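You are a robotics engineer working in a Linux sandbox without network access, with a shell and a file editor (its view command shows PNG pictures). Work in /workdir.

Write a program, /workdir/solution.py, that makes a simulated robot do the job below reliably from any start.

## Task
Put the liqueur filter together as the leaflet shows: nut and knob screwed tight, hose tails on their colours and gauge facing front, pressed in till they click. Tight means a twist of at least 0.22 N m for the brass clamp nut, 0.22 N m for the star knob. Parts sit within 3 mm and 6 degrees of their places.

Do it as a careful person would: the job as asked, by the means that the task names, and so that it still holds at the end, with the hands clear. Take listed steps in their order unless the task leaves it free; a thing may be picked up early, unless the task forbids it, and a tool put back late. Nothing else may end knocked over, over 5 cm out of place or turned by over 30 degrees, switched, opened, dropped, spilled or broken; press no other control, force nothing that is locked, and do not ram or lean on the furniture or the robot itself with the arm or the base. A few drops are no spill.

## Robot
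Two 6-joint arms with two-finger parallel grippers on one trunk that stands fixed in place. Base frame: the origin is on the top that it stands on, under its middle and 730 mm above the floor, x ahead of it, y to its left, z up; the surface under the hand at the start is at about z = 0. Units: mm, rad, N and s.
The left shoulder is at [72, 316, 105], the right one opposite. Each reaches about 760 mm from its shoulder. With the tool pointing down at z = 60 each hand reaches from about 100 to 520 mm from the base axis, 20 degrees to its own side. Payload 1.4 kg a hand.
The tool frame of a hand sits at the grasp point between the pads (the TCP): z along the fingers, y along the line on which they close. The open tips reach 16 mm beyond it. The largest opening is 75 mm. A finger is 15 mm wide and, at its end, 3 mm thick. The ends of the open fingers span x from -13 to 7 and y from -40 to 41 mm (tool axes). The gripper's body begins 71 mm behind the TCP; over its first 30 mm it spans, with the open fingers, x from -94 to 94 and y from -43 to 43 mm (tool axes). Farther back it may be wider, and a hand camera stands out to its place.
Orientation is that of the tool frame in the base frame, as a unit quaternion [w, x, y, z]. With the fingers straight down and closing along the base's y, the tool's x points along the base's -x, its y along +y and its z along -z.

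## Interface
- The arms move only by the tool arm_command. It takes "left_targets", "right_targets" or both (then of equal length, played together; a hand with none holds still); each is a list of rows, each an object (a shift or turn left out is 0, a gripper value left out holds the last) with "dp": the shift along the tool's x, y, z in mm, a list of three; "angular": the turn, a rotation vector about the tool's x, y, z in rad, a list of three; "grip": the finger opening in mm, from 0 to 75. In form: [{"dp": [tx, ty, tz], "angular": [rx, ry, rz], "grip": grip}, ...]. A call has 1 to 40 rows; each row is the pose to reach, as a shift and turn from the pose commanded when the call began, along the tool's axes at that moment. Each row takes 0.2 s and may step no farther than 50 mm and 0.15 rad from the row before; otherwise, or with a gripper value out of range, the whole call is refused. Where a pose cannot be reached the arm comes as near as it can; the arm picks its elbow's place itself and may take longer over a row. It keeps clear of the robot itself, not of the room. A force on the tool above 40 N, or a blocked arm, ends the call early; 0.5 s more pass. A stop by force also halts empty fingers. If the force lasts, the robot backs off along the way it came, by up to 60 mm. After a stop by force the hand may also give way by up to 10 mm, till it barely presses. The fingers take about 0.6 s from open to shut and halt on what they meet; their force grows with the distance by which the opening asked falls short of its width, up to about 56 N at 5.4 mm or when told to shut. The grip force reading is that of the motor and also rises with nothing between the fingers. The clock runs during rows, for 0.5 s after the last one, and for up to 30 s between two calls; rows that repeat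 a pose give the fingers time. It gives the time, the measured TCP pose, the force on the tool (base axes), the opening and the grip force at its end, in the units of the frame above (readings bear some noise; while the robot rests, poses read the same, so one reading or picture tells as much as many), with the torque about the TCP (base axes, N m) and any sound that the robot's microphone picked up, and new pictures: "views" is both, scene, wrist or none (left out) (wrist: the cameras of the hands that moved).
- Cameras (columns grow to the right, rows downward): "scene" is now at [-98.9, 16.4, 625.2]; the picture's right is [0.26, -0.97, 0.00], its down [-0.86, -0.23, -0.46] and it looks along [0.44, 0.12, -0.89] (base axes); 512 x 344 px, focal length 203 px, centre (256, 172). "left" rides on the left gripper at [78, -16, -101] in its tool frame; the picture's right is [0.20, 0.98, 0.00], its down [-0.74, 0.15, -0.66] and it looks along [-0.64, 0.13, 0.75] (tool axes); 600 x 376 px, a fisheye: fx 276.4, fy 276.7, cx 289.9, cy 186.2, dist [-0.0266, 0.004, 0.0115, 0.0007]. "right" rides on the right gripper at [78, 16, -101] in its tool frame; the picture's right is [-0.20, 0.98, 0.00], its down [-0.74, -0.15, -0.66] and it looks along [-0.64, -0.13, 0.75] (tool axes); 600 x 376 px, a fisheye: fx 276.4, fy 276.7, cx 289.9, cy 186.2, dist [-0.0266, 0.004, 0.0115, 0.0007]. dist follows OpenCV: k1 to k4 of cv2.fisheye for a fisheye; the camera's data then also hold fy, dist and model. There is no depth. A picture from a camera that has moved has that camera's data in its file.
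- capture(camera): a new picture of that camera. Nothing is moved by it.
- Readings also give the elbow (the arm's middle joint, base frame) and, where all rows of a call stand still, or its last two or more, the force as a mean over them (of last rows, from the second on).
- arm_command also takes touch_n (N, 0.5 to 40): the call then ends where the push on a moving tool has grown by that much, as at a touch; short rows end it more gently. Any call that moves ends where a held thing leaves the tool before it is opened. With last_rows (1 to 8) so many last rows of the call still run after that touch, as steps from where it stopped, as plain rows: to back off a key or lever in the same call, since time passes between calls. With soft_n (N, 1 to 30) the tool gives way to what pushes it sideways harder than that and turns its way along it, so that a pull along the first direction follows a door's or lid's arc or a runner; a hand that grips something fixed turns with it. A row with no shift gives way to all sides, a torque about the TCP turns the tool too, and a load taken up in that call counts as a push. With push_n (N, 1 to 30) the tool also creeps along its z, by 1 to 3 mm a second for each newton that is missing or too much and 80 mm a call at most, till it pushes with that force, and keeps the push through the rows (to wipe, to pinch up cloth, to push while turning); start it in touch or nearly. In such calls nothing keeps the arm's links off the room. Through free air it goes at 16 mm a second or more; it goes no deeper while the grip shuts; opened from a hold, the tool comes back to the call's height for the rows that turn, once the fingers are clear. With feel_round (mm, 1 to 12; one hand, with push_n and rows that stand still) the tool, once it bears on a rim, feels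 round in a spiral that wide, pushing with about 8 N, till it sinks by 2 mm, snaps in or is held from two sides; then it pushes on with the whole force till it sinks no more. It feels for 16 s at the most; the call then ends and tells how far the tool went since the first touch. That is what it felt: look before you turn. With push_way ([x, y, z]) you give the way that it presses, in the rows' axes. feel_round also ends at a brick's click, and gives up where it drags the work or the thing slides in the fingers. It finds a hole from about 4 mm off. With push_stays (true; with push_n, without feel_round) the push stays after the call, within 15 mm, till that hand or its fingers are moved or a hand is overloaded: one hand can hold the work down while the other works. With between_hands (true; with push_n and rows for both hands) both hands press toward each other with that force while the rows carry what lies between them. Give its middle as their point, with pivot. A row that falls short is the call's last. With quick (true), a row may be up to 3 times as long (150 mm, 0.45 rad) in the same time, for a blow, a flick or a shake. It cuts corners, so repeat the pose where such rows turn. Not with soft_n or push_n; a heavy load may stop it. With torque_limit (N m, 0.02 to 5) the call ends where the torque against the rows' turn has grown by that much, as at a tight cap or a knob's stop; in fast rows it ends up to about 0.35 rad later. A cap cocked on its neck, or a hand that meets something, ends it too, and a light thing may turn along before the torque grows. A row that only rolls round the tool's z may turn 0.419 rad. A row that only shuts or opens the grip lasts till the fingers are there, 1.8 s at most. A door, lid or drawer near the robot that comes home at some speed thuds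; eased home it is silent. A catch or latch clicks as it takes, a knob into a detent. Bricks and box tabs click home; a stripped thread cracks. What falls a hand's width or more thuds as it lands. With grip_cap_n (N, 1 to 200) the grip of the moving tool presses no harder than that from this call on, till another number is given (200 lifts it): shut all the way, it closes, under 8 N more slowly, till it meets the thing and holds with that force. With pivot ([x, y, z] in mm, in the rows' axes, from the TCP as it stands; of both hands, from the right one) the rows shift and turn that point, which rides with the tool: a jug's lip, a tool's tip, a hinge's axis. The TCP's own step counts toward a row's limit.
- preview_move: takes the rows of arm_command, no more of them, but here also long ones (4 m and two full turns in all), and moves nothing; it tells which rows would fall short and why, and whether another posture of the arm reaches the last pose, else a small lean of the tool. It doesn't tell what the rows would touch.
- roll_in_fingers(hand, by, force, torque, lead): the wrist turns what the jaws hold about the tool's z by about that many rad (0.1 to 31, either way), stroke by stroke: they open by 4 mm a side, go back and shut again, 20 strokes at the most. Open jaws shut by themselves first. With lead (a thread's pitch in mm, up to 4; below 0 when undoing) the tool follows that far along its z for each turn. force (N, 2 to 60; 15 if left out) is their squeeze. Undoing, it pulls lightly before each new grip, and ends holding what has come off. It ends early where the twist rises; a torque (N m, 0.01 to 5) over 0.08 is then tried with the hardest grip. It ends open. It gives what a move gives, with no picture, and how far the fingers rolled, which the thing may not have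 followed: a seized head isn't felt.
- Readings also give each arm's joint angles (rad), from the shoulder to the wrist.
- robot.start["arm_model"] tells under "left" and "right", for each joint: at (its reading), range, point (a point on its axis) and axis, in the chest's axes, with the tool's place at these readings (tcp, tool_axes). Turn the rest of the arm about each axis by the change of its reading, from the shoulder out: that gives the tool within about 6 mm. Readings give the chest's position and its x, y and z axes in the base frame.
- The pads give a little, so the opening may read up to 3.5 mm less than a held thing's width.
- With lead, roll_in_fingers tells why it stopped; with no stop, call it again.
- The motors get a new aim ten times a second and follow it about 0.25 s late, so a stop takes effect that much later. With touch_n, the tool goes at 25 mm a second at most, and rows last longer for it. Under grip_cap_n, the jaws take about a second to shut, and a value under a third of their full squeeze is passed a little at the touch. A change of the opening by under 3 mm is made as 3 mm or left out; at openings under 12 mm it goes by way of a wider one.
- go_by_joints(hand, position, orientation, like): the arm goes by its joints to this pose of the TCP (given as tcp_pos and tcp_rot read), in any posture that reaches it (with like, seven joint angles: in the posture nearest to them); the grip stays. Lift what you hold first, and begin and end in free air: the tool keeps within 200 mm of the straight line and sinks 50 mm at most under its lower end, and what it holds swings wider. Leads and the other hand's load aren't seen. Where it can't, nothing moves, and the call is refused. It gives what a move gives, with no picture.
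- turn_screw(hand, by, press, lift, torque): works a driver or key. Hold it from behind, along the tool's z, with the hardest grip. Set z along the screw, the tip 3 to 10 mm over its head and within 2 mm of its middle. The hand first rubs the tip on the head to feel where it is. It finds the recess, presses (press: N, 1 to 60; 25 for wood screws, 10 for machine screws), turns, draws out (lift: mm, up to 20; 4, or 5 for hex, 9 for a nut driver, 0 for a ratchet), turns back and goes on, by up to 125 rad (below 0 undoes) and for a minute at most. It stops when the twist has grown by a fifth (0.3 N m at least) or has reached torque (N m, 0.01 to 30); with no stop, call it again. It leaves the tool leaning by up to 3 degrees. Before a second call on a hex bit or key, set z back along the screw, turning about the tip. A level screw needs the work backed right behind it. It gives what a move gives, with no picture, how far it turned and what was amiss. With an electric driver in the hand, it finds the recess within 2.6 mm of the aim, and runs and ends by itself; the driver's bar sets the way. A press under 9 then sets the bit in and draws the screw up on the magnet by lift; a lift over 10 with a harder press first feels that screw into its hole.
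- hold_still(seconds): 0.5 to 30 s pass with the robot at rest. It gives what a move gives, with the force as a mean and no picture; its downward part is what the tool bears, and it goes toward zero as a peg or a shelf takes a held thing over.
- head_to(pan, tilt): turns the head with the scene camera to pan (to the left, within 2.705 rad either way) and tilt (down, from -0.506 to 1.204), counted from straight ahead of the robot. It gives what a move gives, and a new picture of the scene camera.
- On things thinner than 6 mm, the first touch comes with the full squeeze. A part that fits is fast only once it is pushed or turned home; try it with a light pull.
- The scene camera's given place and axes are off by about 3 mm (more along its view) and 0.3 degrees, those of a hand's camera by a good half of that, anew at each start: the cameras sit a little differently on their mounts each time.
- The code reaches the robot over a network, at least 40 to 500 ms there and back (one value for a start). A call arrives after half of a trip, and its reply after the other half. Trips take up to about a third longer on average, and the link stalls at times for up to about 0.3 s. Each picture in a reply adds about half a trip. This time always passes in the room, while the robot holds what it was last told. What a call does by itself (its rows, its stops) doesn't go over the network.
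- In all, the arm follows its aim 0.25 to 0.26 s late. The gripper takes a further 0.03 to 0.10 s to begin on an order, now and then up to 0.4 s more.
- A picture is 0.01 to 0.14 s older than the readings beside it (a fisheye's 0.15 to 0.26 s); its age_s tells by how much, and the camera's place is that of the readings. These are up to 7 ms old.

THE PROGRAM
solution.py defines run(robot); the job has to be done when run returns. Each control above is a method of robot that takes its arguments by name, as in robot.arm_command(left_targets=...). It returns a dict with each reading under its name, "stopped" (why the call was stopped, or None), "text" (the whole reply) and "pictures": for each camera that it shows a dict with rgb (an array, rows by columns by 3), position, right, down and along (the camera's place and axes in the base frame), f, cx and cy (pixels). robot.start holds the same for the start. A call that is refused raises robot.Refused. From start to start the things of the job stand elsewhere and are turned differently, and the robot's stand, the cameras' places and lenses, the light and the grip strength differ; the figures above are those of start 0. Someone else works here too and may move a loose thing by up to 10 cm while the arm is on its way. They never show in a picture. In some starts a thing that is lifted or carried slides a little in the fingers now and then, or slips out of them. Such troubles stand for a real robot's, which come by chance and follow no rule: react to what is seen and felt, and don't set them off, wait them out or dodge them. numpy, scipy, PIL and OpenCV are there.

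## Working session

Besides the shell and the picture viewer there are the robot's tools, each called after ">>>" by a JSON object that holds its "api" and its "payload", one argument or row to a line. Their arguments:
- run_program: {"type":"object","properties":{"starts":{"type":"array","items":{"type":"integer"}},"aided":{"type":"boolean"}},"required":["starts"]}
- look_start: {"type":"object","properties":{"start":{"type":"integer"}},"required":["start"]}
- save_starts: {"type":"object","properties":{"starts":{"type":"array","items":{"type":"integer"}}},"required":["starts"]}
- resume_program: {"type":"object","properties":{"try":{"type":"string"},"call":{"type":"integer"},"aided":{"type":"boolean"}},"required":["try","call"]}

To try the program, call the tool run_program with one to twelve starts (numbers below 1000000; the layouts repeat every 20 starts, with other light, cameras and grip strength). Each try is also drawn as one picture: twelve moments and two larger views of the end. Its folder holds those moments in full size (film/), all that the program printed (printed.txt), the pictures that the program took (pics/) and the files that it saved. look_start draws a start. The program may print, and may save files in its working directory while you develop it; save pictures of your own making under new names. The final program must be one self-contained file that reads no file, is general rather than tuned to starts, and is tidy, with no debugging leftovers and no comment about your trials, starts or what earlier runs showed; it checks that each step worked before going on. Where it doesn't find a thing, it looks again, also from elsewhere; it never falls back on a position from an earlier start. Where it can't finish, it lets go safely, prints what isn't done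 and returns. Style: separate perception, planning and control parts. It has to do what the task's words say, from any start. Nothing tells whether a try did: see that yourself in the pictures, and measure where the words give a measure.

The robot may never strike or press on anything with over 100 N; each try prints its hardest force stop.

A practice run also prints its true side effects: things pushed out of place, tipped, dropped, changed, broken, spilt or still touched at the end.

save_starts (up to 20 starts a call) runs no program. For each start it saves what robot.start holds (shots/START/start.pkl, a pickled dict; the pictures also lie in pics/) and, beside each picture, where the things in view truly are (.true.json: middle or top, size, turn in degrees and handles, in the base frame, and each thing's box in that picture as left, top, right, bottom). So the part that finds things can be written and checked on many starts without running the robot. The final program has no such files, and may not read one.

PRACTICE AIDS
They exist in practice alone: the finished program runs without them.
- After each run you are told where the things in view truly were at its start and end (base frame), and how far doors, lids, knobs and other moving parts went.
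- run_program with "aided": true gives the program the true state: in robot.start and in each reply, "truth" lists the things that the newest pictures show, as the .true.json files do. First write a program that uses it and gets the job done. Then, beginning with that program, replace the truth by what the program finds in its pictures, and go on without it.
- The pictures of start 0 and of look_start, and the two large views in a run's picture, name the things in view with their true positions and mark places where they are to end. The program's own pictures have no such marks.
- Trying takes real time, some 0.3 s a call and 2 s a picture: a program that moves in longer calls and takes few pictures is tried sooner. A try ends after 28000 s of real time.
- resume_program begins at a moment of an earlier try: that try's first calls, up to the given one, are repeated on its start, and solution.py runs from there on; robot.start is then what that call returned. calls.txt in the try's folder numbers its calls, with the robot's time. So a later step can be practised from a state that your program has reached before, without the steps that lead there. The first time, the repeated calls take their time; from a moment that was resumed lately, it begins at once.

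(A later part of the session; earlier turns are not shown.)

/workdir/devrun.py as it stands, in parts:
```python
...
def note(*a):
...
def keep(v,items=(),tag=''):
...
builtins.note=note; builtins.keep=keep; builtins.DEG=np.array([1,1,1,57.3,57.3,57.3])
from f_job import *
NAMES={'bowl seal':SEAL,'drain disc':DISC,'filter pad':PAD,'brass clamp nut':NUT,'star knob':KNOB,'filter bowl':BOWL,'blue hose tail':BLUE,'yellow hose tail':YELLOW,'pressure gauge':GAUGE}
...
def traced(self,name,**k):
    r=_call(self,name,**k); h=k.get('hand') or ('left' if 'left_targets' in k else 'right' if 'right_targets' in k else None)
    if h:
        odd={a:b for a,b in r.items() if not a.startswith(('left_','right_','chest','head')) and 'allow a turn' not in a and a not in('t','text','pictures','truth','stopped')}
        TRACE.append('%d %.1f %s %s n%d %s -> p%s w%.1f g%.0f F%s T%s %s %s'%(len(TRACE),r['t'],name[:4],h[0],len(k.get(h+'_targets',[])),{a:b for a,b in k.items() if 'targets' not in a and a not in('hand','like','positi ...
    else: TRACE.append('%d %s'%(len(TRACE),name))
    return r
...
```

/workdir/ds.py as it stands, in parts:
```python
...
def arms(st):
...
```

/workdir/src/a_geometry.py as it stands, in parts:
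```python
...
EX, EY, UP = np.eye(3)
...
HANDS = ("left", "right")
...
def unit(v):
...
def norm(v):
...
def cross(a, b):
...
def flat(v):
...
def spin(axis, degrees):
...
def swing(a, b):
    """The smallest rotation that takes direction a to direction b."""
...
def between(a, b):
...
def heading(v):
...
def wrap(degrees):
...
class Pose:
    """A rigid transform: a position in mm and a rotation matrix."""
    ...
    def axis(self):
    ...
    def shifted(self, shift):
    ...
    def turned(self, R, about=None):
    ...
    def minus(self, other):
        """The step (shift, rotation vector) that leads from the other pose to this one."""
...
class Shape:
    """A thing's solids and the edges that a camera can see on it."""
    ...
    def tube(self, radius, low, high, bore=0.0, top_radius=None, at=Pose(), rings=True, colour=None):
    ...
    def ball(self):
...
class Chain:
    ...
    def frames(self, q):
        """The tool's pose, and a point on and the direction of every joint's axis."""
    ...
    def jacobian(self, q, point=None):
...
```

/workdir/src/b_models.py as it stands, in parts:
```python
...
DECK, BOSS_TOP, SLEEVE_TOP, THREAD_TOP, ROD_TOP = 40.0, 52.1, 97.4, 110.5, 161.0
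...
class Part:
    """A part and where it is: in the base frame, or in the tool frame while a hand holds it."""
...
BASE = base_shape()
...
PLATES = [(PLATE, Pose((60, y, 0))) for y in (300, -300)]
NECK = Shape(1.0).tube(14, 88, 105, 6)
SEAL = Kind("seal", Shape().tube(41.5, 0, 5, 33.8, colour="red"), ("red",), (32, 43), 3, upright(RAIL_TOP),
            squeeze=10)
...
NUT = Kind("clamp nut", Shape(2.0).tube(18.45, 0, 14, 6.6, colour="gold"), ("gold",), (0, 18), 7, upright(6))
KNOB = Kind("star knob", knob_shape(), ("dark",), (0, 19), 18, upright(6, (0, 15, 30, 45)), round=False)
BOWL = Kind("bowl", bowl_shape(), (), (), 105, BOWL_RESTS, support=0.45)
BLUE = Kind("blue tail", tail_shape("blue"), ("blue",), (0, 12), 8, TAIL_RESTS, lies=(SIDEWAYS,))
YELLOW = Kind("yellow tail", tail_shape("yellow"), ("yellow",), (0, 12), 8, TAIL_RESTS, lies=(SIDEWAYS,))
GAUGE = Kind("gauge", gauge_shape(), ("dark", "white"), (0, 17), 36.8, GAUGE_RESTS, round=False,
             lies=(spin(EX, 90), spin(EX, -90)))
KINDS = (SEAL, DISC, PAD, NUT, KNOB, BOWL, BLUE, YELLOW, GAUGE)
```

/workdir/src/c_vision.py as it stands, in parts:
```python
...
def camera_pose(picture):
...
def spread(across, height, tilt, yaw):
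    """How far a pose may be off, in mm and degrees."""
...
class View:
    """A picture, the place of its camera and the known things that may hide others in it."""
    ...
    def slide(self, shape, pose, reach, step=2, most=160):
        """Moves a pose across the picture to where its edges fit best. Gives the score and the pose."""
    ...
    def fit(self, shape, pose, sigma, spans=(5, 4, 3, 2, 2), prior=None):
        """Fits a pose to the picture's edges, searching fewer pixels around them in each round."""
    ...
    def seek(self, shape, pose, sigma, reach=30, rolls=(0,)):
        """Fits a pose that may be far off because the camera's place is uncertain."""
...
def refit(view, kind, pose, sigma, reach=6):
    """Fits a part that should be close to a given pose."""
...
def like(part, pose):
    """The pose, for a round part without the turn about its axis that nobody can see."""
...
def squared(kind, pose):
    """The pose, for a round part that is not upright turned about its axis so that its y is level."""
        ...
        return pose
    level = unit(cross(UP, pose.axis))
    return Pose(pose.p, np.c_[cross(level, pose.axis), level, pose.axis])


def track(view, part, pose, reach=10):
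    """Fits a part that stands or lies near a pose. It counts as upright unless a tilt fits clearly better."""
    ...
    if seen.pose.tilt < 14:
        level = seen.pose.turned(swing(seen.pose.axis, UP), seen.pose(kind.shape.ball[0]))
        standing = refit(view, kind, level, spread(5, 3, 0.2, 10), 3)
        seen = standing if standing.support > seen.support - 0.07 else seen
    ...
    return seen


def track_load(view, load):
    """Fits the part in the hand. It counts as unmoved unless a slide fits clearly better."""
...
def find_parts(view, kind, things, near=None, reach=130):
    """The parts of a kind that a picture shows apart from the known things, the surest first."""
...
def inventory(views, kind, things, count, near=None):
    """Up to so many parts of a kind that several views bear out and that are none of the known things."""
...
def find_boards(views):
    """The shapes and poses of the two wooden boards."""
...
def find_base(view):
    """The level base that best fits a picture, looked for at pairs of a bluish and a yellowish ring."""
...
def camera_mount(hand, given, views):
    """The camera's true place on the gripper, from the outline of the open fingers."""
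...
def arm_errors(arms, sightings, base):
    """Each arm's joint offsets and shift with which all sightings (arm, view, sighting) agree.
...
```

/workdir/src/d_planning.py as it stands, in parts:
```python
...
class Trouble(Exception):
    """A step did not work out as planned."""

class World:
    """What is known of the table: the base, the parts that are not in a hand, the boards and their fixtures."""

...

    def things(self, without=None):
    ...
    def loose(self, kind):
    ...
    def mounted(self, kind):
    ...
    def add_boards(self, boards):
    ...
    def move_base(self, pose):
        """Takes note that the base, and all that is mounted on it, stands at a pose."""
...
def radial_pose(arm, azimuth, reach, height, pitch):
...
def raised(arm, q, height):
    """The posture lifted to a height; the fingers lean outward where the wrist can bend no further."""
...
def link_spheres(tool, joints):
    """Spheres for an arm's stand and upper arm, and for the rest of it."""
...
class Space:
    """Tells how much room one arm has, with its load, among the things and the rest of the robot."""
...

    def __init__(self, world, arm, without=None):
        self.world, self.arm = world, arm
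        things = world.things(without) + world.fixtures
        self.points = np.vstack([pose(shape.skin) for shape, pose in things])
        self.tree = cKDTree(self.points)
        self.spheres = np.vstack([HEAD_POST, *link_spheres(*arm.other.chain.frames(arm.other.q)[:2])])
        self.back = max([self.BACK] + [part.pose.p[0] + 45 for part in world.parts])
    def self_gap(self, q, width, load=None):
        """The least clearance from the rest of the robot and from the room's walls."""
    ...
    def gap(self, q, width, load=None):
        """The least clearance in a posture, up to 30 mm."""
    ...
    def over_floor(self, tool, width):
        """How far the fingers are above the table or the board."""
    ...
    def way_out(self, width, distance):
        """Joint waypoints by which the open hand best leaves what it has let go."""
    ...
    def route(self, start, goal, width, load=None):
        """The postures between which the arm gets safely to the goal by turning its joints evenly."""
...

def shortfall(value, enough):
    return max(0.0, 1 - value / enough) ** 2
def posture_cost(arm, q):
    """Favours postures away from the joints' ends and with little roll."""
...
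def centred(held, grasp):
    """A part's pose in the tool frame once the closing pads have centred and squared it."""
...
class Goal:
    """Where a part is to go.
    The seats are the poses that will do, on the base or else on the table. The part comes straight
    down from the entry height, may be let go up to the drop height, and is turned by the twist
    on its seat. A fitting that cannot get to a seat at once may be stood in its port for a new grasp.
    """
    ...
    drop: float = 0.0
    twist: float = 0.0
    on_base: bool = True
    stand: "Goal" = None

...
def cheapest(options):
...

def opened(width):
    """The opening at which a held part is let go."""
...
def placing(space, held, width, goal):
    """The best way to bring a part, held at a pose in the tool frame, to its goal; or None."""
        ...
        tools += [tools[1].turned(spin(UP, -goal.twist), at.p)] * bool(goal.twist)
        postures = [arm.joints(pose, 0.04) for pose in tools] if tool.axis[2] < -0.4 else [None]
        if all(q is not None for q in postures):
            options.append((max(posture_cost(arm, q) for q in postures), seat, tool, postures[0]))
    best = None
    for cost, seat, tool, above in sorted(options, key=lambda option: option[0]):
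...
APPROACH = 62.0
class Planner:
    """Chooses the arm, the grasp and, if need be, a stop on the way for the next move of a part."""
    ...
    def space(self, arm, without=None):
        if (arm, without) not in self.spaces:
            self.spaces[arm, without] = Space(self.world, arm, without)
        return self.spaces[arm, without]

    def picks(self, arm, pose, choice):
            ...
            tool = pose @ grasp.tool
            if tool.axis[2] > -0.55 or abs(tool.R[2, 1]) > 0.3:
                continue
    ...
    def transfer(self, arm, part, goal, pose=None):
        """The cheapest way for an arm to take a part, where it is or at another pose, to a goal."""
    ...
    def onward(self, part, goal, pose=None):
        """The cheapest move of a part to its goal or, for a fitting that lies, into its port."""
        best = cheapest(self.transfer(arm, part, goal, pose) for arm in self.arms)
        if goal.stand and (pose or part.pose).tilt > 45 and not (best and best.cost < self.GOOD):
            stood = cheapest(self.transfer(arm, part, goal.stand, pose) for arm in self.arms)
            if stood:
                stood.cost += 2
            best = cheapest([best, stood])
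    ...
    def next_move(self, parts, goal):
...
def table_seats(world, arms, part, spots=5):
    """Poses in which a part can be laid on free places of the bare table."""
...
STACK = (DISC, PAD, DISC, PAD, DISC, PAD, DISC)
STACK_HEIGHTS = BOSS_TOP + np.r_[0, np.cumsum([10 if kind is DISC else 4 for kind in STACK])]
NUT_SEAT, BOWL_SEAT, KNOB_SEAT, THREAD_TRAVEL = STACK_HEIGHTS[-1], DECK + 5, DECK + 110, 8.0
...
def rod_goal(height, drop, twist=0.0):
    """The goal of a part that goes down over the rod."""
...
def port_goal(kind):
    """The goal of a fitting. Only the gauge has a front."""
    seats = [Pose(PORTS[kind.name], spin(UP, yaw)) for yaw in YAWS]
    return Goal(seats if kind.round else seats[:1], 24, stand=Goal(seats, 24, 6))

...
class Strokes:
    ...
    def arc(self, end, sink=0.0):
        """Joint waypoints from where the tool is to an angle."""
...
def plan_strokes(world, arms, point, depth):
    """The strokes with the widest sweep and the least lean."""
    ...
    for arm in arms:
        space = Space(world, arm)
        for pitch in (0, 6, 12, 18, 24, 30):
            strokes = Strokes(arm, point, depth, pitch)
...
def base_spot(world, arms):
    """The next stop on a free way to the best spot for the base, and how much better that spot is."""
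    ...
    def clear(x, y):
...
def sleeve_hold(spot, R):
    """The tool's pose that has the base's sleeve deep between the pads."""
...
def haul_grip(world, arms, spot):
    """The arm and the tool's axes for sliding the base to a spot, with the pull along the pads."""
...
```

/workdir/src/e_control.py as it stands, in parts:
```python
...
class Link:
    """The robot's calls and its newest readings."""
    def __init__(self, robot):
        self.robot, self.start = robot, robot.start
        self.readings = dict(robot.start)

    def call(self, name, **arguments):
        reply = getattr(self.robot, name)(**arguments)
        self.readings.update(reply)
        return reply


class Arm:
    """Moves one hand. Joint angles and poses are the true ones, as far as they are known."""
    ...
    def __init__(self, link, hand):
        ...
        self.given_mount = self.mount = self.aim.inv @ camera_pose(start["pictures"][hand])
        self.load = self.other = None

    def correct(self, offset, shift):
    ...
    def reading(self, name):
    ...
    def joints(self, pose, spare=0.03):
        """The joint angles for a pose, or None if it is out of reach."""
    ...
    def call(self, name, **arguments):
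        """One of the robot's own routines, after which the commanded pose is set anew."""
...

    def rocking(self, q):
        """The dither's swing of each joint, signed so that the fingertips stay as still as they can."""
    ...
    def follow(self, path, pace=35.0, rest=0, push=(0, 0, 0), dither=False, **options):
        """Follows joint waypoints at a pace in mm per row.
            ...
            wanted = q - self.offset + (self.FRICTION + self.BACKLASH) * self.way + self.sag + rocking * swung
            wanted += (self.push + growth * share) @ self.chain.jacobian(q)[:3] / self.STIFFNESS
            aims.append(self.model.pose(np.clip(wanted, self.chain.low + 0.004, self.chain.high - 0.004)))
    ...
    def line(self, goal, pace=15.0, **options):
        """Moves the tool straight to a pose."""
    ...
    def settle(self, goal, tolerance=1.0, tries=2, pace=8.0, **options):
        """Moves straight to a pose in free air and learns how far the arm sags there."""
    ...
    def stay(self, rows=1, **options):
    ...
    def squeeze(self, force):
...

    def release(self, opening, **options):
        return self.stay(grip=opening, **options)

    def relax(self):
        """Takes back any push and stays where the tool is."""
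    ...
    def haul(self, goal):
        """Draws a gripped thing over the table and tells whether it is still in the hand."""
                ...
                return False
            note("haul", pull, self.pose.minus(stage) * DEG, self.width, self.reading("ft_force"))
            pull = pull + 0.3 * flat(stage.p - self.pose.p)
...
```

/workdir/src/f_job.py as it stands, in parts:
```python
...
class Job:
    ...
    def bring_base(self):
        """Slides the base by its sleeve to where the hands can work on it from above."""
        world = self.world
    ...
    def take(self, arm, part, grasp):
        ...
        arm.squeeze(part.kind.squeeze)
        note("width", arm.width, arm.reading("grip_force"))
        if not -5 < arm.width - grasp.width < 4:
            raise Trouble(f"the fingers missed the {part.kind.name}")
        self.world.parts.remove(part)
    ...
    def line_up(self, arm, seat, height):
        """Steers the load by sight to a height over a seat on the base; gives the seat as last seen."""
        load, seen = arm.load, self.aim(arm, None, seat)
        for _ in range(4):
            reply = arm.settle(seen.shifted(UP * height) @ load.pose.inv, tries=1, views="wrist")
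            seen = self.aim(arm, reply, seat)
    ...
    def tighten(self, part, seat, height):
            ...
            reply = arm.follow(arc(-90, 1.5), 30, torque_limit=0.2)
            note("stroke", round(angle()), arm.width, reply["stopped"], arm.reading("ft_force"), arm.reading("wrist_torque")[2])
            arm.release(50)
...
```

```bash
cd /workdir; python3 - <<'E'
p='src/d_planning.py'; s=open(p).read()
s=s.replace('''    def __init__(self, world, arm, without=None):
        self.world, self.arm = world, arm
''','''    def __init__(self, world, arm, without=None, other_parked=False):
        self.world, self.arm = world, arm
        other = arm.other.chain.frames(arm.other.parking if other_parked else arm.other.q)
''')
s=s.replace("*link_spheres(*arm.other.chain.frames(arm.other.q)[:2])])","*link_spheres(*other[:2])])")
s=s.replace("Space(self.world, arm, without)\n        return self.spaces","Space(self.world, arm, without, True)\n        return self.spaces")
s=s.replace("        space = Space(world, arm)\n        for pitch in","        space = Space(world, arm, other_parked=True)\n        for pitch in")
s=s.replace("        space = Space(world, arm)\n        for azimuth in","        space = Space(world, arm, other_parked=True)\n        for azimuth in")
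s=s.replace('''down from the entry height, may be let go up to the drop height, and is turned by the twist
    on its seat. A fitting that cannot get to a seat at once may be stood in its port for a new grasp.''','''down from the entry height, may be let go up to the drop height, and is turned by the twist or
    pressed with the force. A fitting may first be stood in its port for a better grasp.''')
s=s.replace('''    twist: float = 0.0
    on_base''','''    twist: float = 0.0
    force: float = 0.0
    on_base''')
s=s.replace('''        postures = [arm.joints(pose, 0.04) for pose in tools] if tool.axis[2] < -0.4 else [None]
        if all(q is not None for q in postures):
            options.append((max(posture_cost(arm, q) for q in postures), seat, tool, postures[0]))
''','''        postures = [arm.joints(pose, 0.04) for pose in tools] if tool.axis[2] < -0.4 and level(tool) else [None]
        if all(q is not None for q in postures):
            yielding = norm(arm.give(postures[1], UP * goal.force)) / 0.19
            options.append((max(posture_cost(arm, q) for q in postures) + yielding ** 2, seat, tool, postures[0]))
''')
s=s.replace("if tool.axis[2] > -0.55 or abs(tool.R[2, 1]) > 0.3:","if tool.axis[2] > -0.55 or not level(tool):")
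s=s.replace('''def opened(width):''','''def level(tool):
    """Whether the jaws close along a line that is about level."""
    return abs(tool.R[2, 1]) < 0.3


def opened(width):''')
s=s.replace('''        """The cheapest move of a part to its goal or, for a fitting that lies, into its port."""
        best = cheapest(self.transfer(arm, part, goal, pose) for arm in self.arms)
        if goal.stand and (pose or part.pose).tilt > 45 and not (best and best.cost < self.GOOD):
''','''        """The cheapest move of a part to its goal or, for a fitting, just into its port."""
        best = cheapest(self.transfer(arm, part, goal, pose) for arm in self.arms)
        away = norm((pose or part.pose).p - self.world.base(goal.seats[0].p)) > 15
        if goal.stand and away and not (best and best.cost < self.GOOD):
''')
s=s.replace("stood.cost += 2","stood.cost += 1.5")
s=s.replace("24, stand=Goal(seats, 24, 6))","24, force=25, stand=Goal(seats, 24, 6))")
s=s.replace('''def shortfall(value''','''def parking(world, arm):
    """A posture that keeps the arm high and out of the other one's way."""
    side, space = 1 if arm.hand == "left" else -1, Space(world, arm)
    postures = [arm.joints(radial_pose(arm, side * azimuth, 230, 205, 19)) for azimuth in (45, 25, 0)]
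    return next((q for q in postures if space.self_gap(q, 75) > 25), postures[-1])


def shortfall(value''')
open(p,'w').write(s)

p='src/c_vision.py'; s=open(p).read()
s=s.replace('''    level = unit(cross(UP, pose.axis))
    return Pose(pose.p, np.c_[cross(level, pose.axis), level, pose.axis])''','''    across = unit(cross(UP, pose.axis))
    return Pose(pose.p, np.c_[cross(across, pose.axis), across, pose.axis])''')
s=s.replace('''        level = seen.pose.turned(swing(seen.pose.axis, UP), seen.pose(kind.shape.ball[0]))
        standing = refit(view, kind, level, spread''','''        erect = seen.pose.turned(swing(seen.pose.axis, UP), seen.pose(kind.shape.ball[0]))
        standing = refit(view, kind, erect, spread''')
open(p,'w').write(s)

p='src/b_models.py'; s=open(p).read()
s=s.replace("NECK = Shape(1.0).tube(14, 88, 105, 6)\n","NECK = Shape(1.0).tube(14, DECK + 93, DECK + 110, 6).tube(3.9, DECK + 110, ROD_TOP)\n")
open(p,'w').write(s)

p='src/e_control.py'; s=open(p).read()
s=s.replace('''        self.readings = dict(robot.start)
''','''        self.readings, self.clicks = dict(robot.start), 0
''')
s=s.replace('''        self.readings.update(reply)
''','''        self.readings.update(reply)
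        self.clicks += any(sound in str(reply.get("heard")) for sound in ("snap", "click"))
''')
s=s.replace("        self.load = self.other = None\n","        self.load = self.other = self.parking = None\n        self.held_width = 0.0\n")
s=s.replace("wanted += (self.push + growth * share) @ self.chain.jacobian(q)[:3] / self.STIFFNESS","wanted += self.give(q, self.push + growth * share)")
s=s.replace('''    def rocking(self, q):''','''    def give(self, q, force):
        """How far each joint yields when the tool pushes with a force."""
        return force @ self.chain.jacobian(q)[:3] / self.STIFFNESS

    def rocking(self, q):''')
s=s.replace('''    def release(self, opening, **options):
        return self.stay(grip=opening, **options)
''','''    def holds(self):
        """Whether the load is still between the pads."""
        self.squeeze(self.load.kind.squeeze)
        return self.width > max(self.held_width - 8, 2)

    def release(self, opening):
        self.stay(grip=opening)
        self.load, self.sag = None, np.zeros(6)

    def carry(self, pose, pace, **options):
        """Takes the load straight to a pose."""
        reply = self.line(pose @ self.load.pose.inv, pace, **options)
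        if reply["short"]:
            raise Trouble(f"the hand with the {self.load.kind.name} was stopped")
        return reply

    def gives_to_pull(self, force):
        """Whether the load follows a light pull upward. The first pull only takes up the slack."""
        self.follow([self.q], push=UP * force)
        height = self.pose.p[2]
        self.follow([self.q], push=UP * force)
        rise = self.pose.p[2] - height
        note("rise", rise)
        self.relax()
        return rise > 2
''')
open(p,'w').write(s)
E
cat > src/f_scout.py <<'E'
from e_control import *
# ======================================================================================
# Moving about and looking
# ======================================================================================


class Mover:
    """Moves the arms among the known things."""

    def __init__(self, robot):
        self.link, self.world = Link(robot), World()
        self.arms = [Arm(self.link, hand) for hand in HANDS]
        self.arms[0].other, self.arms[1].other = self.arms[::-1]
        self.choose_parking()

    def choose_parking(self):
        for arm in self.arms:
            arm.parking = parking(self.world, arm)

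    def raise_arms(self):
        for arm in self.arms:
            high = raised(arm, arm.q, 200)
            arm.follow([*np.linspace(arm.q, high, 5)[1:], *np.linspace(high, arm.parking, 12)[1:]], grip=75)

    def travel(self, arm, goal, grip=None, picture=True):
        """Takes the arm to a posture by a free way. Gives the last reply."""
        if goal is None:
            raise Trouble("a place is out of reach")
        space, width = Space(self.world, arm), max(arm.width, grip or 0)
        stops = space.route(arm.q, goal, width, arm.load)
        tight = [space.gap(q, width, arm.load) < 27 for q in stops]
        path = []
        for i in range(1, len(stops)):
            path += list(np.linspace(stops[i - 1], stops[i], 13)[1:])
            last = i == len(stops) - 1
            if last or any(tight[i - 1:i + 2]):
                near = len(path) == 12 and norm(arm.chain.pose(stops[i]).p - arm.pose.p) < 90
                options = {"rest": 1, "views": "wrist"} if last and picture else {}
                reply, path = arm.follow(path, 20 if near else 35, grip=grip, **options), []
                if reply["short"]:
                    note("short", reply["stopped"], [k for k in reply if "reach" in k])
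                    raise Trouble(f"the {arm.hand} arm was stopped on its way")
        return reply

    def park(self, arm):
        if np.abs(arm.parking - arm.q).max() > 0.06:
            self.travel(arm, arm.parking, picture=False)

    def withdraw(self, arm, distance=45):
        """Takes the open hand away from what it has let go. Gives the reply, with a picture."""
        return arm.follow(Space(self.world, arm).way_out(arm.width, distance), 15, rest=1, views="wrist")


class Scout(Mover):
    """Finds out where things are and keeps the world up to date."""

    FAR, NEAR = (230, 205, 19), (165, 170, 0)
    INNER = ((-85, NEAR), (-30, NEAR), (-35, FAR), (0, FAR))
    OUTER = ((35, FAR), (30, NEAR), (85, NEAR), (125, NEAR))

    def look(self, arm, reply=None, without=None):
        """A hand camera's view, in which the mounted parts hide other things."""
        view = arm.view(reply)
        view.blockers += [(part.kind.shape, part.pose) for part in self.world.parts
                          if part.mounted and part is not without and (part.kind is not BOWL or without is None)]
        return view

    def look_from(self, arm, azimuth, reach, height, pitch):
        """The view from a place around an arm's foot, as a list that is empty if it cannot get there."""
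        q = arm.joints(radial_pose(arm, azimuth, reach, height, pitch))
        if q is None or arm.load or Space(self.world, arm, other_parked=True).gap(q, 75) < 20:
            return []
        self.park(arm.other)
        return [self.look(arm, self.travel(arm, q, 75))]

    def look_round(self, stations, aside=0):
        return [view for arm, side in zip(self.arms, (1, -1)) for azimuth, place in stations
                for view in self.look_from(arm, side * (azimuth + aside), *place)]

    def look_at(self, place, asides=(0,)):
        """Views of a place on the table from the nearer arm."""
        arm = min(self.arms, key=lambda arm: norm(flat(place) - arm.chain.foot))
        azimuth, reach = heading(place - arm.chain.foot), norm(flat(place) - arm.chain.foot)
        stations = [(max(reach - 30, 150), 170, 0)] * (reach < 320) + [(np.clip(reach - 128, 170, 440), 205, 19)]
        views = []
        for aside in asides:
            views += next(filter(None, (self.look_from(arm, azimuth + aside, *station) for station in stations)), [])
        return views

    def locate_base(self):
        """The base's pose as the head's camera has it."""
        for pan in (0, 0.3, -0.3, 0.6, -0.6):
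            picture = self.link.call("head_to", pan=pan, tilt=1.05)["pictures"]["scene"]
            seen = find_base(View(picture, camera_pose(picture)))
            if seen:
                note("located", seen.support, seen.pose.p, seen.pose.yaw)
                return Pose(flat(seen.pose.p), spin(UP, seen.pose.yaw))
        raise Trouble("the filter's base is nowhere to be seen")

    def calibrate(self):
        """Finds each hand camera's place and each arm's joint errors from views of the base."""
        sightings, base = [], self.world.base
        for arm in self.arms:
            azimuth, reach = heading(base.p - arm.chain.foot), norm(base.p - arm.chain.foot)
            shots = []
            for aside, back, height, pitch, roll in ((0, 90, 215, 22, 0), (14, 130, 210, 19, -30), (-10, 40, 225, 29, 25)):
                pose = radial_pose(arm, azimuth + aside, min(reach, 470) - back, height, pitch)
                q = arm.joints(Pose(pose.p, pose.R @ spin(UP, -roll)))
                if q is not None:
                    shots.append((self.travel(arm, q), arm.way))
            bare = [View(self.link.start["pictures"][arm.hand], Pose())] + [arm.view(reply) for reply, _ in shots]
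            arm.mount = camera_mount(arm.hand, arm.given_mount, bare)
            for reply, arm.way in shots:
                view = arm.view(reply)
                seen = view.seek(BASE, base, spread(30, 30, 8, 8), 30, range(-8, 9, 2))
                note("cal", arm.hand, round(seen.support, 2), round(seen.share, 2))
                if seen.support > 0.55 and seen.share > 0.5:
                    sightings.append((arm, view, seen))
            self.park(arm)
        if {arm for arm, _, _ in sightings} != set(self.arms):
            raise Trouble("a hand's camera did not find the base")
        errors, self.world.base = arm_errors(self.arms, sightings, base)
        for arm, error in zip(self.arms, errors):
            note("errors", np.degrees(error[0]), error[1])
            arm.correct(*error)
        self.choose_parking()

    def missing(self, kind):
        """How many parts of a kind are not accounted for."""
        return kind.count - sum(part.kind is kind for part in self.world.parts + [a.load for a in self.arms if a.load])

    def take_stock(self, views, kinds):
        for view in views:
            view.blockers.append((BASE, self.world.base))
        for kind in kinds:
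            if self.missing(kind):
                found = inventory(views, kind, self.world.things() + PLATES, self.missing(kind))
                note("found", kind.name, [(part.middle, round(part.pose.tilt)) for part in found])
                self.world.parts += found

    def survey(self):
        """Finds the boards and all parts."""
        views = self.look_round(self.INNER)
        self.world.add_boards(find_boards(views))
        self.choose_parking()
        views += self.look_round(self.OUTER)
        for view in views:
            keep(view)
        self.take_stock(views, KINDS)
        for kind in KINDS:
            self.search(kind)

    def search(self, kind, near=None):
        """Looks for missing parts of a kind, first near a place and then all over the table."""
        if self.missing(kind) and near is not None:
            self.take_stock(self.look_at(near, (-14, 14)), [kind])
        for aside in (14, -14):
            if self.missing(kind):
                self.take_stock(self.look_round(self.INNER + self.OUTER, aside), KINDS)

    def see_base(self, view, reach=14):
        """The base's pose as a hand camera has it."""
        base = self.world.base
        _, start = view.slide(BASE, base, reach)
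        seen = view.fit(BASE, start, spread(6, 2, 0.4, 3), (8, 6, 5, 4, 3, 2, 2), base)
        note("base", round(seen.support, 2), round(seen.share, 2), seen.pose.minus(base) * DEG)
        keep(view, [(BASE, seen.pose)])
        if seen.support < 0.42 or seen.share < 0.1:
            raise Trouble("the base is not where it was")
        self.world.move_base(seen.pose)
        return seen.pose

    def see_part(self, view, part, reach):
        """Looks for a loose part where it should be, or else nearby, and updates its pose."""
        kind, before = part.kind, part.pose
        seen = track(view, part, before, reach)
        if seen.score < 0.6 or before.tilt > 45 and reach > 8:
            for other in find_parts(view, kind, self.world.things(part) + PLATES, part.middle)[:1]:
                seen = other if other.score > seen.score + 0.04 else seen
        note("see", kind.name, seen.score, seen.support, seen.share, seen.pose.minus(before) * DEG)
        keep(view, [(kind.shape, seen.pose)])
        if not seen.score and seen.support < 0.7:
            self.world.parts.remove(part)
            raise Lost(kind, part.middle)
        part.pose = like(part, seen.pose)
        if norm(part.pose.p - before.p) > 12 or between(part.pose.axis, before.axis) > 14:
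            part.pose = squared(kind, part.pose)
            raise Trouble(f"the {kind.name} is not as it was")

    def see_load(self, arm, view):
        """Measures how the held part sits in the hand."""
        load = arm.load
        seen = track_load(view, load)
        pose = view.tool.inv @ seen.pose
        note("load", seen.support, seen.share, pose.minus(load.pose) * DEG)
        keep(view, [(load.kind.shape, seen.pose)])
        if seen.support > 0.45:
            load.pose = like(load, pose)
        return seen.support > 0.45

    def aim(self, arm, reply, seat):
        """Measures the load and the base in one view; gives a seat on the base as that view has it."""
        view, load = self.look(arm, reply), arm.load
        if not self.see_load(arm, view):
            raise Trouble(f"the {load.kind.name} has slid in the hand")
        held = [(load.kind.shape, view.tool @ load.pose)] * (load.kind is not BOWL)
        view.blockers += held
        base = self.see_base(view)
        if load.kind is KNOB:
            view.blockers = view.blockers[:1] + held
            _, start = view.slide(NECK, base, 8, 1)
            neck = view.fit(NECK, start.turned(np.eye(3)), spread(4, 2, 0.1, 0.1), (4, 3, 2, 2), base)
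            note("neck", neck.support, neck.share, neck.pose(seat.p) - base(seat.p))
            keep(view, [(NECK, neck.pose)])
            base = neck.pose if neck.support > 0.45 else base
        return base @ seat

    def is_seated(self, view, part):
        """Whether a view shows a part that counts as mounted at its place on the base."""
        seat = self.world.base.inv @ part.pose
        view.blockers.append((part.kind.shape, part.pose))
        expected = self.see_base(view) @ seat
        view.blockers.pop()
        seen = refit(view, part.kind, expected, spread(2, 4, 3, 8), 5)
        off = seen.pose.minus(expected)
        note("seated", seen.score, seen.support, seen.share, off * DEG)
        keep(view, [(part.kind.shape, seen.pose)])
        return seen.support > 0.4 and norm(off[:2]) < 5 and abs(off[2]) < 5 and norm(off[3:5]) < 0.12
E
python3 - <<'E'
p='/workdir/src/d_planning.py'; s=open(p).read()
s=s.replace('''class World:''','''class Lost(Trouble):
    """A part is no longer where it was last known to be."""

    def __init__(self, kind, place):
        super().__init__(f"the {kind.name} is gone from where it was")
        self.kind, self.place = kind, place


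class World:''',1)
open(p,'w').write(s)
p='/workdir/src/f_scout.py'; s=open(p).read()
s=s.replace("start.turned(np.eye(3))","start")
open(p,'w').write(s)
E
rm src/f_job.py
cat > src/g_job.py <<'E'
from f_scout import *
# ======================================================================================
# The job
# ======================================================================================


class Job(Scout):
    """The leaflet's steps, each with its checks and its retries."""

    TRIES, TWIST = 6, 0.45
    ASIDES = (0, 1.8, -1.8, 0, 3.2, -3.2)

    def __init__(self, robot):
        super().__init__(robot)
        self.shunned, self.last_seen = [], {}

    # ---------------------------------------------------------------- getting ready

    def find_bearings(self):
        self.world.base = self.locate_base()
        self.calibrate()

    def bring_base(self):
        """Slides the base by its sleeve to where the hands can work on it from above."""
        world = self.world
        for _ in range(5):
            spot, gain = base_spot(world, self.arms)
            note("spot", world.base.p, world.base.yaw, spot, gain)
            if gain < 1:
                return
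            arm, R = haul_grip(world, self.arms, spot)
            self.park(arm.other)
            ready = arm.joints(sleeve_hold(world.base.p, R).shifted(-R[:, 2] * 80), 0)
            self.see_base(self.look(arm, self.travel(arm, ready, 50)))
            arm.settle(sleeve_hold(world.base.p, R), 1.5)
            arm.squeeze(200)
            arm.haul(sleeve_hold(spot, R))
            world.move_base(Pose(arm.pose((-4, 0, -6)), world.base.R))
            arm.release(60)
            arm.line(arm.pose.shifted(-R[:, 2] * 60 + UP * 60), 25)
            self.park(arm)
            world.move_base(self.locate_base())

    # ---------------------------------------------------------------- taking and putting down

    def take(self, move):
        arm, part, grasp = move.arm, move.part, move.grasp

        def target(back=0.0):
            return part.pose @ grasp.tool @ Pose(-UP * back)

        self.park(arm.other)
        self.shunned.append((arm, target()))
        self.see_part(self.look(arm, self.travel(arm, arm.joints(target(APPROACH), 0), grasp.opening)), part, 10)
        self.see_part(self.look(arm, arm.settle(target(26), 3, views="wrist")), part, 6)
        skim = 2.0 * (Space(self.world, arm).over_floor(target(), grasp.opening) < 2)
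        arm.line(target().shifted(-UP * skim), 5, dither=True)
        held = arm.pose.inv @ part.pose
        note("at", arm.pose.minus(target()) * DEG)
        arm.squeeze(part.kind.squeeze)
        note("width", arm.width, arm.reading("grip_force"))
        if not -5 < arm.width - grasp.width < 4:
            arm.release(grasp.opening)
            self.withdraw(arm)
            raise Trouble(f"the fingers missed the {part.kind.name}")
        self.world.parts.remove(part)
        lifted = part.pose.shifted(UP * 25)
        part.pose, arm.load, arm.held_width = centred(held, grasp), part, arm.width
        reply = arm.line(arm.pose.shifted(UP * 25), 10, rest=1, views="wrist")
        if reply["short"] or not self.see_load(arm, self.look(arm, reply)):
            raise Trouble(f"the {part.kind.name} did not come up with the hand")
        self.shunned.pop()

    def let_go(self, arm, pose, mounted):
        """Opens the hand and takes it away; the load is noted at a pose. Gives the view of it."""
        part = arm.load
        arm.release(opened(arm.held_width + 2))
        part.pose, part.mounted = pose, mounted
        self.world.parts.append(part)
        return self.look(arm, self.withdraw(arm), part)

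    def hover(self, arm, pose, height):
        """Brings the load to a little more than a height over a pose."""
        tool = pose.shifted(UP * height) @ arm.load.pose.inv
        q = arm.joints(tool, -0.02)
        self.park(arm.other)
        return self.travel(arm, None if q is None else raised(arm, q, tool.p[2] + 12))

    def put_down(self, arm, goal):
        """Sets the load on the table or stands it in its port."""
        part, way = arm.load, placing(Space(self.world, arm, other_parked=True), arm.load.pose, arm.held_width, goal)
        if way is None:
            raise Trouble(f"the {part.kind.name} cannot be put down as it is held")
        if goal.on_base:
            self.enter_port(arm, way.seat, goal.entry)
        else:
            self.see_load(arm, self.look(arm, self.hover(arm, way.seat, goal.entry)))
            arm.settle(way.seat.shifted(UP * 12) @ part.pose.inv, 2)
            arm.carry(way.seat.shifted(UP * (way.release - 2)), 3, dither=True)
        view = self.let_go(arm, arm.pose @ part.pose, False)
        self.see_part(view, part, 8)
        part.pose = squared(part.kind, part.pose)

    def set_aside(self, arm):
        """Empties a hand onto a free place of the table."""
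        self.put_down(arm, Goal(table_seats(self.world, [arm], arm.load), 30, 12, on_base=False))

    def fetch(self, kind, goal):
        """Gets a part into a hand so that it can go to its goal. Gives the arm and the way."""
        for _ in range(5):
            for arm in self.arms:
                if arm.load:
                    space = Space(self.world, arm, other_parked=True)
                    way = arm.load.kind is kind and placing(space, arm.load.pose, arm.held_width, goal)
                    if way:
                        return arm, way
                    self.set_aside(arm)
            self.search(kind, self.last_seen.pop(kind, None))
            if not self.world.loose(kind):
                raise Trouble(f"the {kind.name} is nowhere to be seen")
            move = Planner(self.world, self.arms, self.shunned).next_move(self.world.loose(kind), goal)
            note("plan", kind.name, move.part.middle, move.arm.hand, move.cost, move.grasp.family, "direct" if move.goal is goal else "stand" if move.goal.on_base else "table")
            self.take(move)
            if move.goal is not goal:
                self.put_down(move.arm, move.goal)
        raise Trouble(f"no grasp of the {kind.name} would do")

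    def line_up(self, arm, seat, height, reply=None, aside=0.0, tolerance=1.0):
        """Steers the load by sight to a height over a seat on the base; gives the seat as last seen.

        The camera is least sure of how far away the seat is, so a new try aims a little nearer or farther.
        """
        def aimed(reply):
            seen = self.aim(arm, reply, seat)
            return seen.shifted(unit(flat(seen.p - arm.pose(arm.mount.p))) * aside)

        load, seen = arm.load, aimed(reply)
        for _ in range(4):
            reply = arm.settle(seen.shifted(UP * height) @ load.pose.inv, tries=1, views="wrist")
            if reply["short"]:
                raise Trouble(f"the hand with the {load.kind.name} was stopped")
            seen = aimed(reply)
            off = (arm.pose @ load.pose).minus(seen.shifted(UP * height))
            note("off", off * DEG)
            if norm(off[:2]) < tolerance and abs(off[2]) < 2.5 and norm(off[3:]) < 0.04:
                break
        return seen

    # ---------------------------------------------------------------- the steps

    def stack(self, kind, height, drop):
        """Lets a part down over the rod."""
        world, goal = self.world, rod_goal(height, drop)
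        if self.missing(kind) and self.fell_in_place(kind, height):
            return
        arm, way = self.fetch(kind, goal)
        part = arm.load
        reply = self.hover(arm, world.base @ way.seat, goal.entry)
        seat = self.line_up(arm, way.seat, goal.entry, reply, tolerance=1.0 if kind is NUT else 1.6)
        try:
            if kind in (SEAL, BOWL):
                arm.carry(seat.shifted(UP * 42), 8, dither=True)
                seat = self.line_up(arm, way.seat, 42)
            for z in (min(goal.entry, 42 if kind is BOWL else np.inf) - 22, way.release):
                reply = arm.carry(seat.shifted(UP * max(z, way.release)), 5, dither=True, views="wrist")
                held = part.pose
                self.see_load(arm, self.look(arm, reply))
                lag = (arm.pose @ part.pose).p[2] - seat.p[2] - max(z, way.release)
                note("down", z, lag, arm.reading("ft_force"))
                if z > way.release and (lag > 6 or between(held.axis, part.pose.axis) > 10):
                    raise Trouble(f"the {kind.name} caught on the rod")
        except Trouble:
            arm.line(arm.pose.shifted(UP * (seat.p[2] + goal.entry - (arm.pose @ part.pose).p[2])), 10)
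            raise
        if not self.is_seated(self.let_go(arm, world.base @ Pose(UP * height), True), part):
            world.parts.remove(part)
            raise Lost(kind, world.base.p)

    def fell_in_place(self, kind, height):
        """Whether a missing part has come to rest at its place on the rod."""
        part = Part(kind, self.world.base @ Pose(UP * height), True)
        votes = [self.is_seated(view, part) for view in self.look_at(self.world.base.p, (-12, 12))]
        if votes and all(votes):
            self.world.parts.append(part)
        return part in self.world.parts

    def start_knob(self):
        """Sets the knob on the rod's end and turns it until its thread holds."""
        goal = rod_goal(KNOB_SEAT, THREAD_TRAVEL, 70)
        arm, way = self.fetch(KNOB, goal)
        reply = self.hover(arm, self.world.base @ way.seat, goal.entry)
        for aside in self.ASIDES:
            seat, reply = self.line_up(arm, way.seat, goal.entry, reply, aside, 0.8), None
            arm.carry(seat.shifted(UP * 4), 1.5, dither=True)
            start, middle = arm.pose, arm.pose(arm.load.pose.p)
            note("knob at", middle - seat.p)
            path = [arm.joints(start.turned(spin(UP, -angle), middle), -0.04) for angle in range(5, 71, 5)]
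            arm.follow([arm.q] + [q for q in path if q is not None], 30, push=-UP * 6)
            if not arm.gives_to_pull(6):
                self.let_go(arm, self.world.base @ Pose(UP * (KNOB_SEAT + THREAD_TRAVEL)), True)
                return
            arm.line(arm.pose.shifted(UP * 6), 5)
        raise Trouble("the knob's thread did not take")

    def tighten(self, kind, seat, height, depth):
        """Screws a part down stroke by stroke, held at a height and so deep between the pads, till it is tight."""
        world, part = self.world, self.world.mounted(kind)[0]
        strokes = plan_strokes(world, self.arms, world.base(UP * height), depth)
        arm = strokes.arm
        note("strokes", arm.hand, strokes.pitch, strokes.sweep)
        self.park(arm.other)
        ready = raised(arm, arm.joints(strokes.tool(0), 0), height + 35)
        strokes.point = self.see_base(self.look(arm, self.travel(arm, ready, 58)))(UP * height)
        arm.settle(strokes.tool(0), 1.0)
        tight = False
        for _ in range(int(3600 / (2 * strokes.sweep))):
            arm.follow(strokes.arc(strokes.sweep), 40)
            arm.squeeze(15)
            if not 30 < arm.width < 44:
                break
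            stopped = arm.follow(strokes.arc(-strokes.sweep, strokes.sweep / 90), 30, torque_limit=0.2)["stopped"]
            note("stroke", round(strokes.angle), arm.width, stopped, arm.reading("ft_force"), arm.reading("wrist_torque")[2])
            arm.stay(grip=52)
            tight = bool(stopped) and self.pull_tight(strokes)
            if tight:
                break
        arm.release(58)
        arm.follow(strokes.arc(0), 40)
        self.withdraw(arm)
        if not tight:
            raise Trouble(f"the {kind.name} did not get tight")
        part.pose = world.base @ Pose(UP * seat)

    def pull_tight(self, strokes):
        """Turns on in small steps with the hardest grip; tells whether the wanted twist was reached."""
        arm, half = strokes.arm, min(strokes.sweep, 30)
        arm.follow(strokes.arc(half + 6), 40)
        idle = arm.follow(strokes.arc(half), 10, rest=2)[arm.hand + "_wrist_torque"][2]
        arm.squeeze(200)
        for angle in np.arange(half - 2, -half, -2.0):
            arm.follow([arm.joints(strokes.tool(angle), -0.1)], rest=2)
            twist = arm.reading("wrist_torque")[2] - max(idle, 0)
            note("twist", round(strokes.angle, 1), idle, twist, arm.width)
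            if twist > self.TWIST:
                break
        arm.relax()
        arm.stay(grip=52)
        return twist > self.TWIST

    def enter_port(self, arm, seat, entry):
        """Brings the held fitting's spigot into its port. Gives the seat as it was seen."""
        def height():
            return (arm.pose @ arm.load.pose).p[2] - seen.p[2]

        arm.squeeze(200)
        reply = self.hover(arm, self.world.base @ seat, entry)
        for aside in self.ASIDES:
            seen, reply = self.line_up(arm, seat, 17, reply, aside, 0.8), None
            arm.carry(seen.shifted(UP * 3), 1.2, dither=True)
            note("entered", height())
            if height() > 6:
                arm.carry(seen.shifted(UP * 6), 2, push=-UP * 9, rest=2)
                arm.relax()
                note("pushed", height())
            if height() < 8:
                return seen
            arm.carry(seen.shifted(UP * 19), 4)
        raise Trouble(f"the {arm.load.kind.name} did not enter its port")

    def plug(self, kind):
        """Presses a fitting into its port till it clicks."""
        goal = port_goal(kind)
        arm, way = self.fetch(kind, goal)
        part, clicks = arm.load, self.link.clicks
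        seat = self.enter_port(arm, way.seat, goal.entry)
        for force in (6, 12, 17, 22, 27, 31, 35):
            if self.link.clicks == clicks:
                arm.line(seat @ part.pose.inv, 3, push=-UP * force, rest=2)
                note("press", force, (arm.pose @ part.pose).minus(seat) * DEG, arm.reading("ft_force"))
        arm.relax()
        if self.link.clicks == clicks:
            arm.line(arm.pose.shifted(UP * 25), 5)
            raise Trouble(f"the {kind.name} did not click")
        self.is_seated(self.let_go(arm, self.world.base @ way.seat, True), part)

    def steps(self):
        """What is to be done, in the leaflet's order."""
        def step(name, action, *arguments):
            return name, lambda: action(*arguments)

        steps = [step("find the base", self.find_bearings), step("find the parts", self.survey),
                 step("draw the base near", self.bring_base), step("lay in the seal", self.stack, SEAL, DECK, 32)]
        for i, (kind, height) in enumerate(zip(STACK, STACK_HEIGHTS)):
            steps.append(step(f"stack {kind.name} {i // 2 + 1}", self.stack, kind, height, max(SLEEVE_TOP + 2 - height, 4)))
        steps += [step("put on the clamp nut", self.stack, NUT, NUT_SEAT + THREAD_TRAVEL + 2, 6),
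                  step("tighten the clamp nut", self.tighten, NUT, NUT_SEAT, NUT_SEAT + 11, 8),
                  step("put on the bowl", self.stack, BOWL, BOWL_SEAT, 4),
                  step("start the star knob", self.start_knob),
                  step("tighten the star knob", self.tighten, KNOB, KNOB_SEAT, KNOB_SEAT + 20, -3)]
        return steps + [step(f"press in the {kind.name}", self.plug, kind) for kind in (GAUGE, BLUE, YELLOW)]

    # ---------------------------------------------------------------- when things go wrong

    def recover(self, trouble):
        """Takes note of what was lost, gets the hands clear and checks where the base stands."""
        if isinstance(trouble, Lost):
            self.last_seen[trouble.kind] = trouble.place
        for arm in self.arms:
            if arm.push.any():
                arm.relax()
            if arm.load and not arm.holds():
                self.last_seen[arm.load.kind] = arm.pose.p
                arm.load, arm.sag = None, np.zeros(6)
            self.park(arm)
        if self.world.base:
            base = self.locate_base()
            if norm(base.p - self.world.base.p) > 10 or abs(wrap(base.yaw - self.world.base.yaw)) > 5:
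                self.world.move_base(base)

    def attempt(self, name, action):
        """Tries a step until it works; tells whether it did."""
        trouble = None
        for _ in range(self.TRIES):
            try:
                if trouble:
                    self.recover(trouble)
                action()
                return True
            except (Trouble, self.link.robot.Refused) as new:
                trouble = new
                print(f"{name}: {trouble}")
                note("TROUBLE", name, trouble)
        return False

    def finish(self):
        """Sets down whatever is still held and takes the hands clear."""
        for arm in self.arms:
            if arm.load:
                self.attempt("set down a part", lambda: arm.load and self.set_aside(arm))
            self.attempt("take the hand clear", lambda: self.park(arm))

    def work(self):
        steps = self.steps()
        self.raise_arms()
        while steps and self.attempt(*steps[0]):
            steps.pop(0)
        self.finish()
        print("Not done: " + ", ".join(name for name, _ in steps) if steps else "The filter is put together.")


def run(robot):
    Job(robot).work()
E
sed -i 's/^from f_job import \*/from g_job import */' devrun.py; python3 -c "import devrun"
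```

```text
(no output)
```

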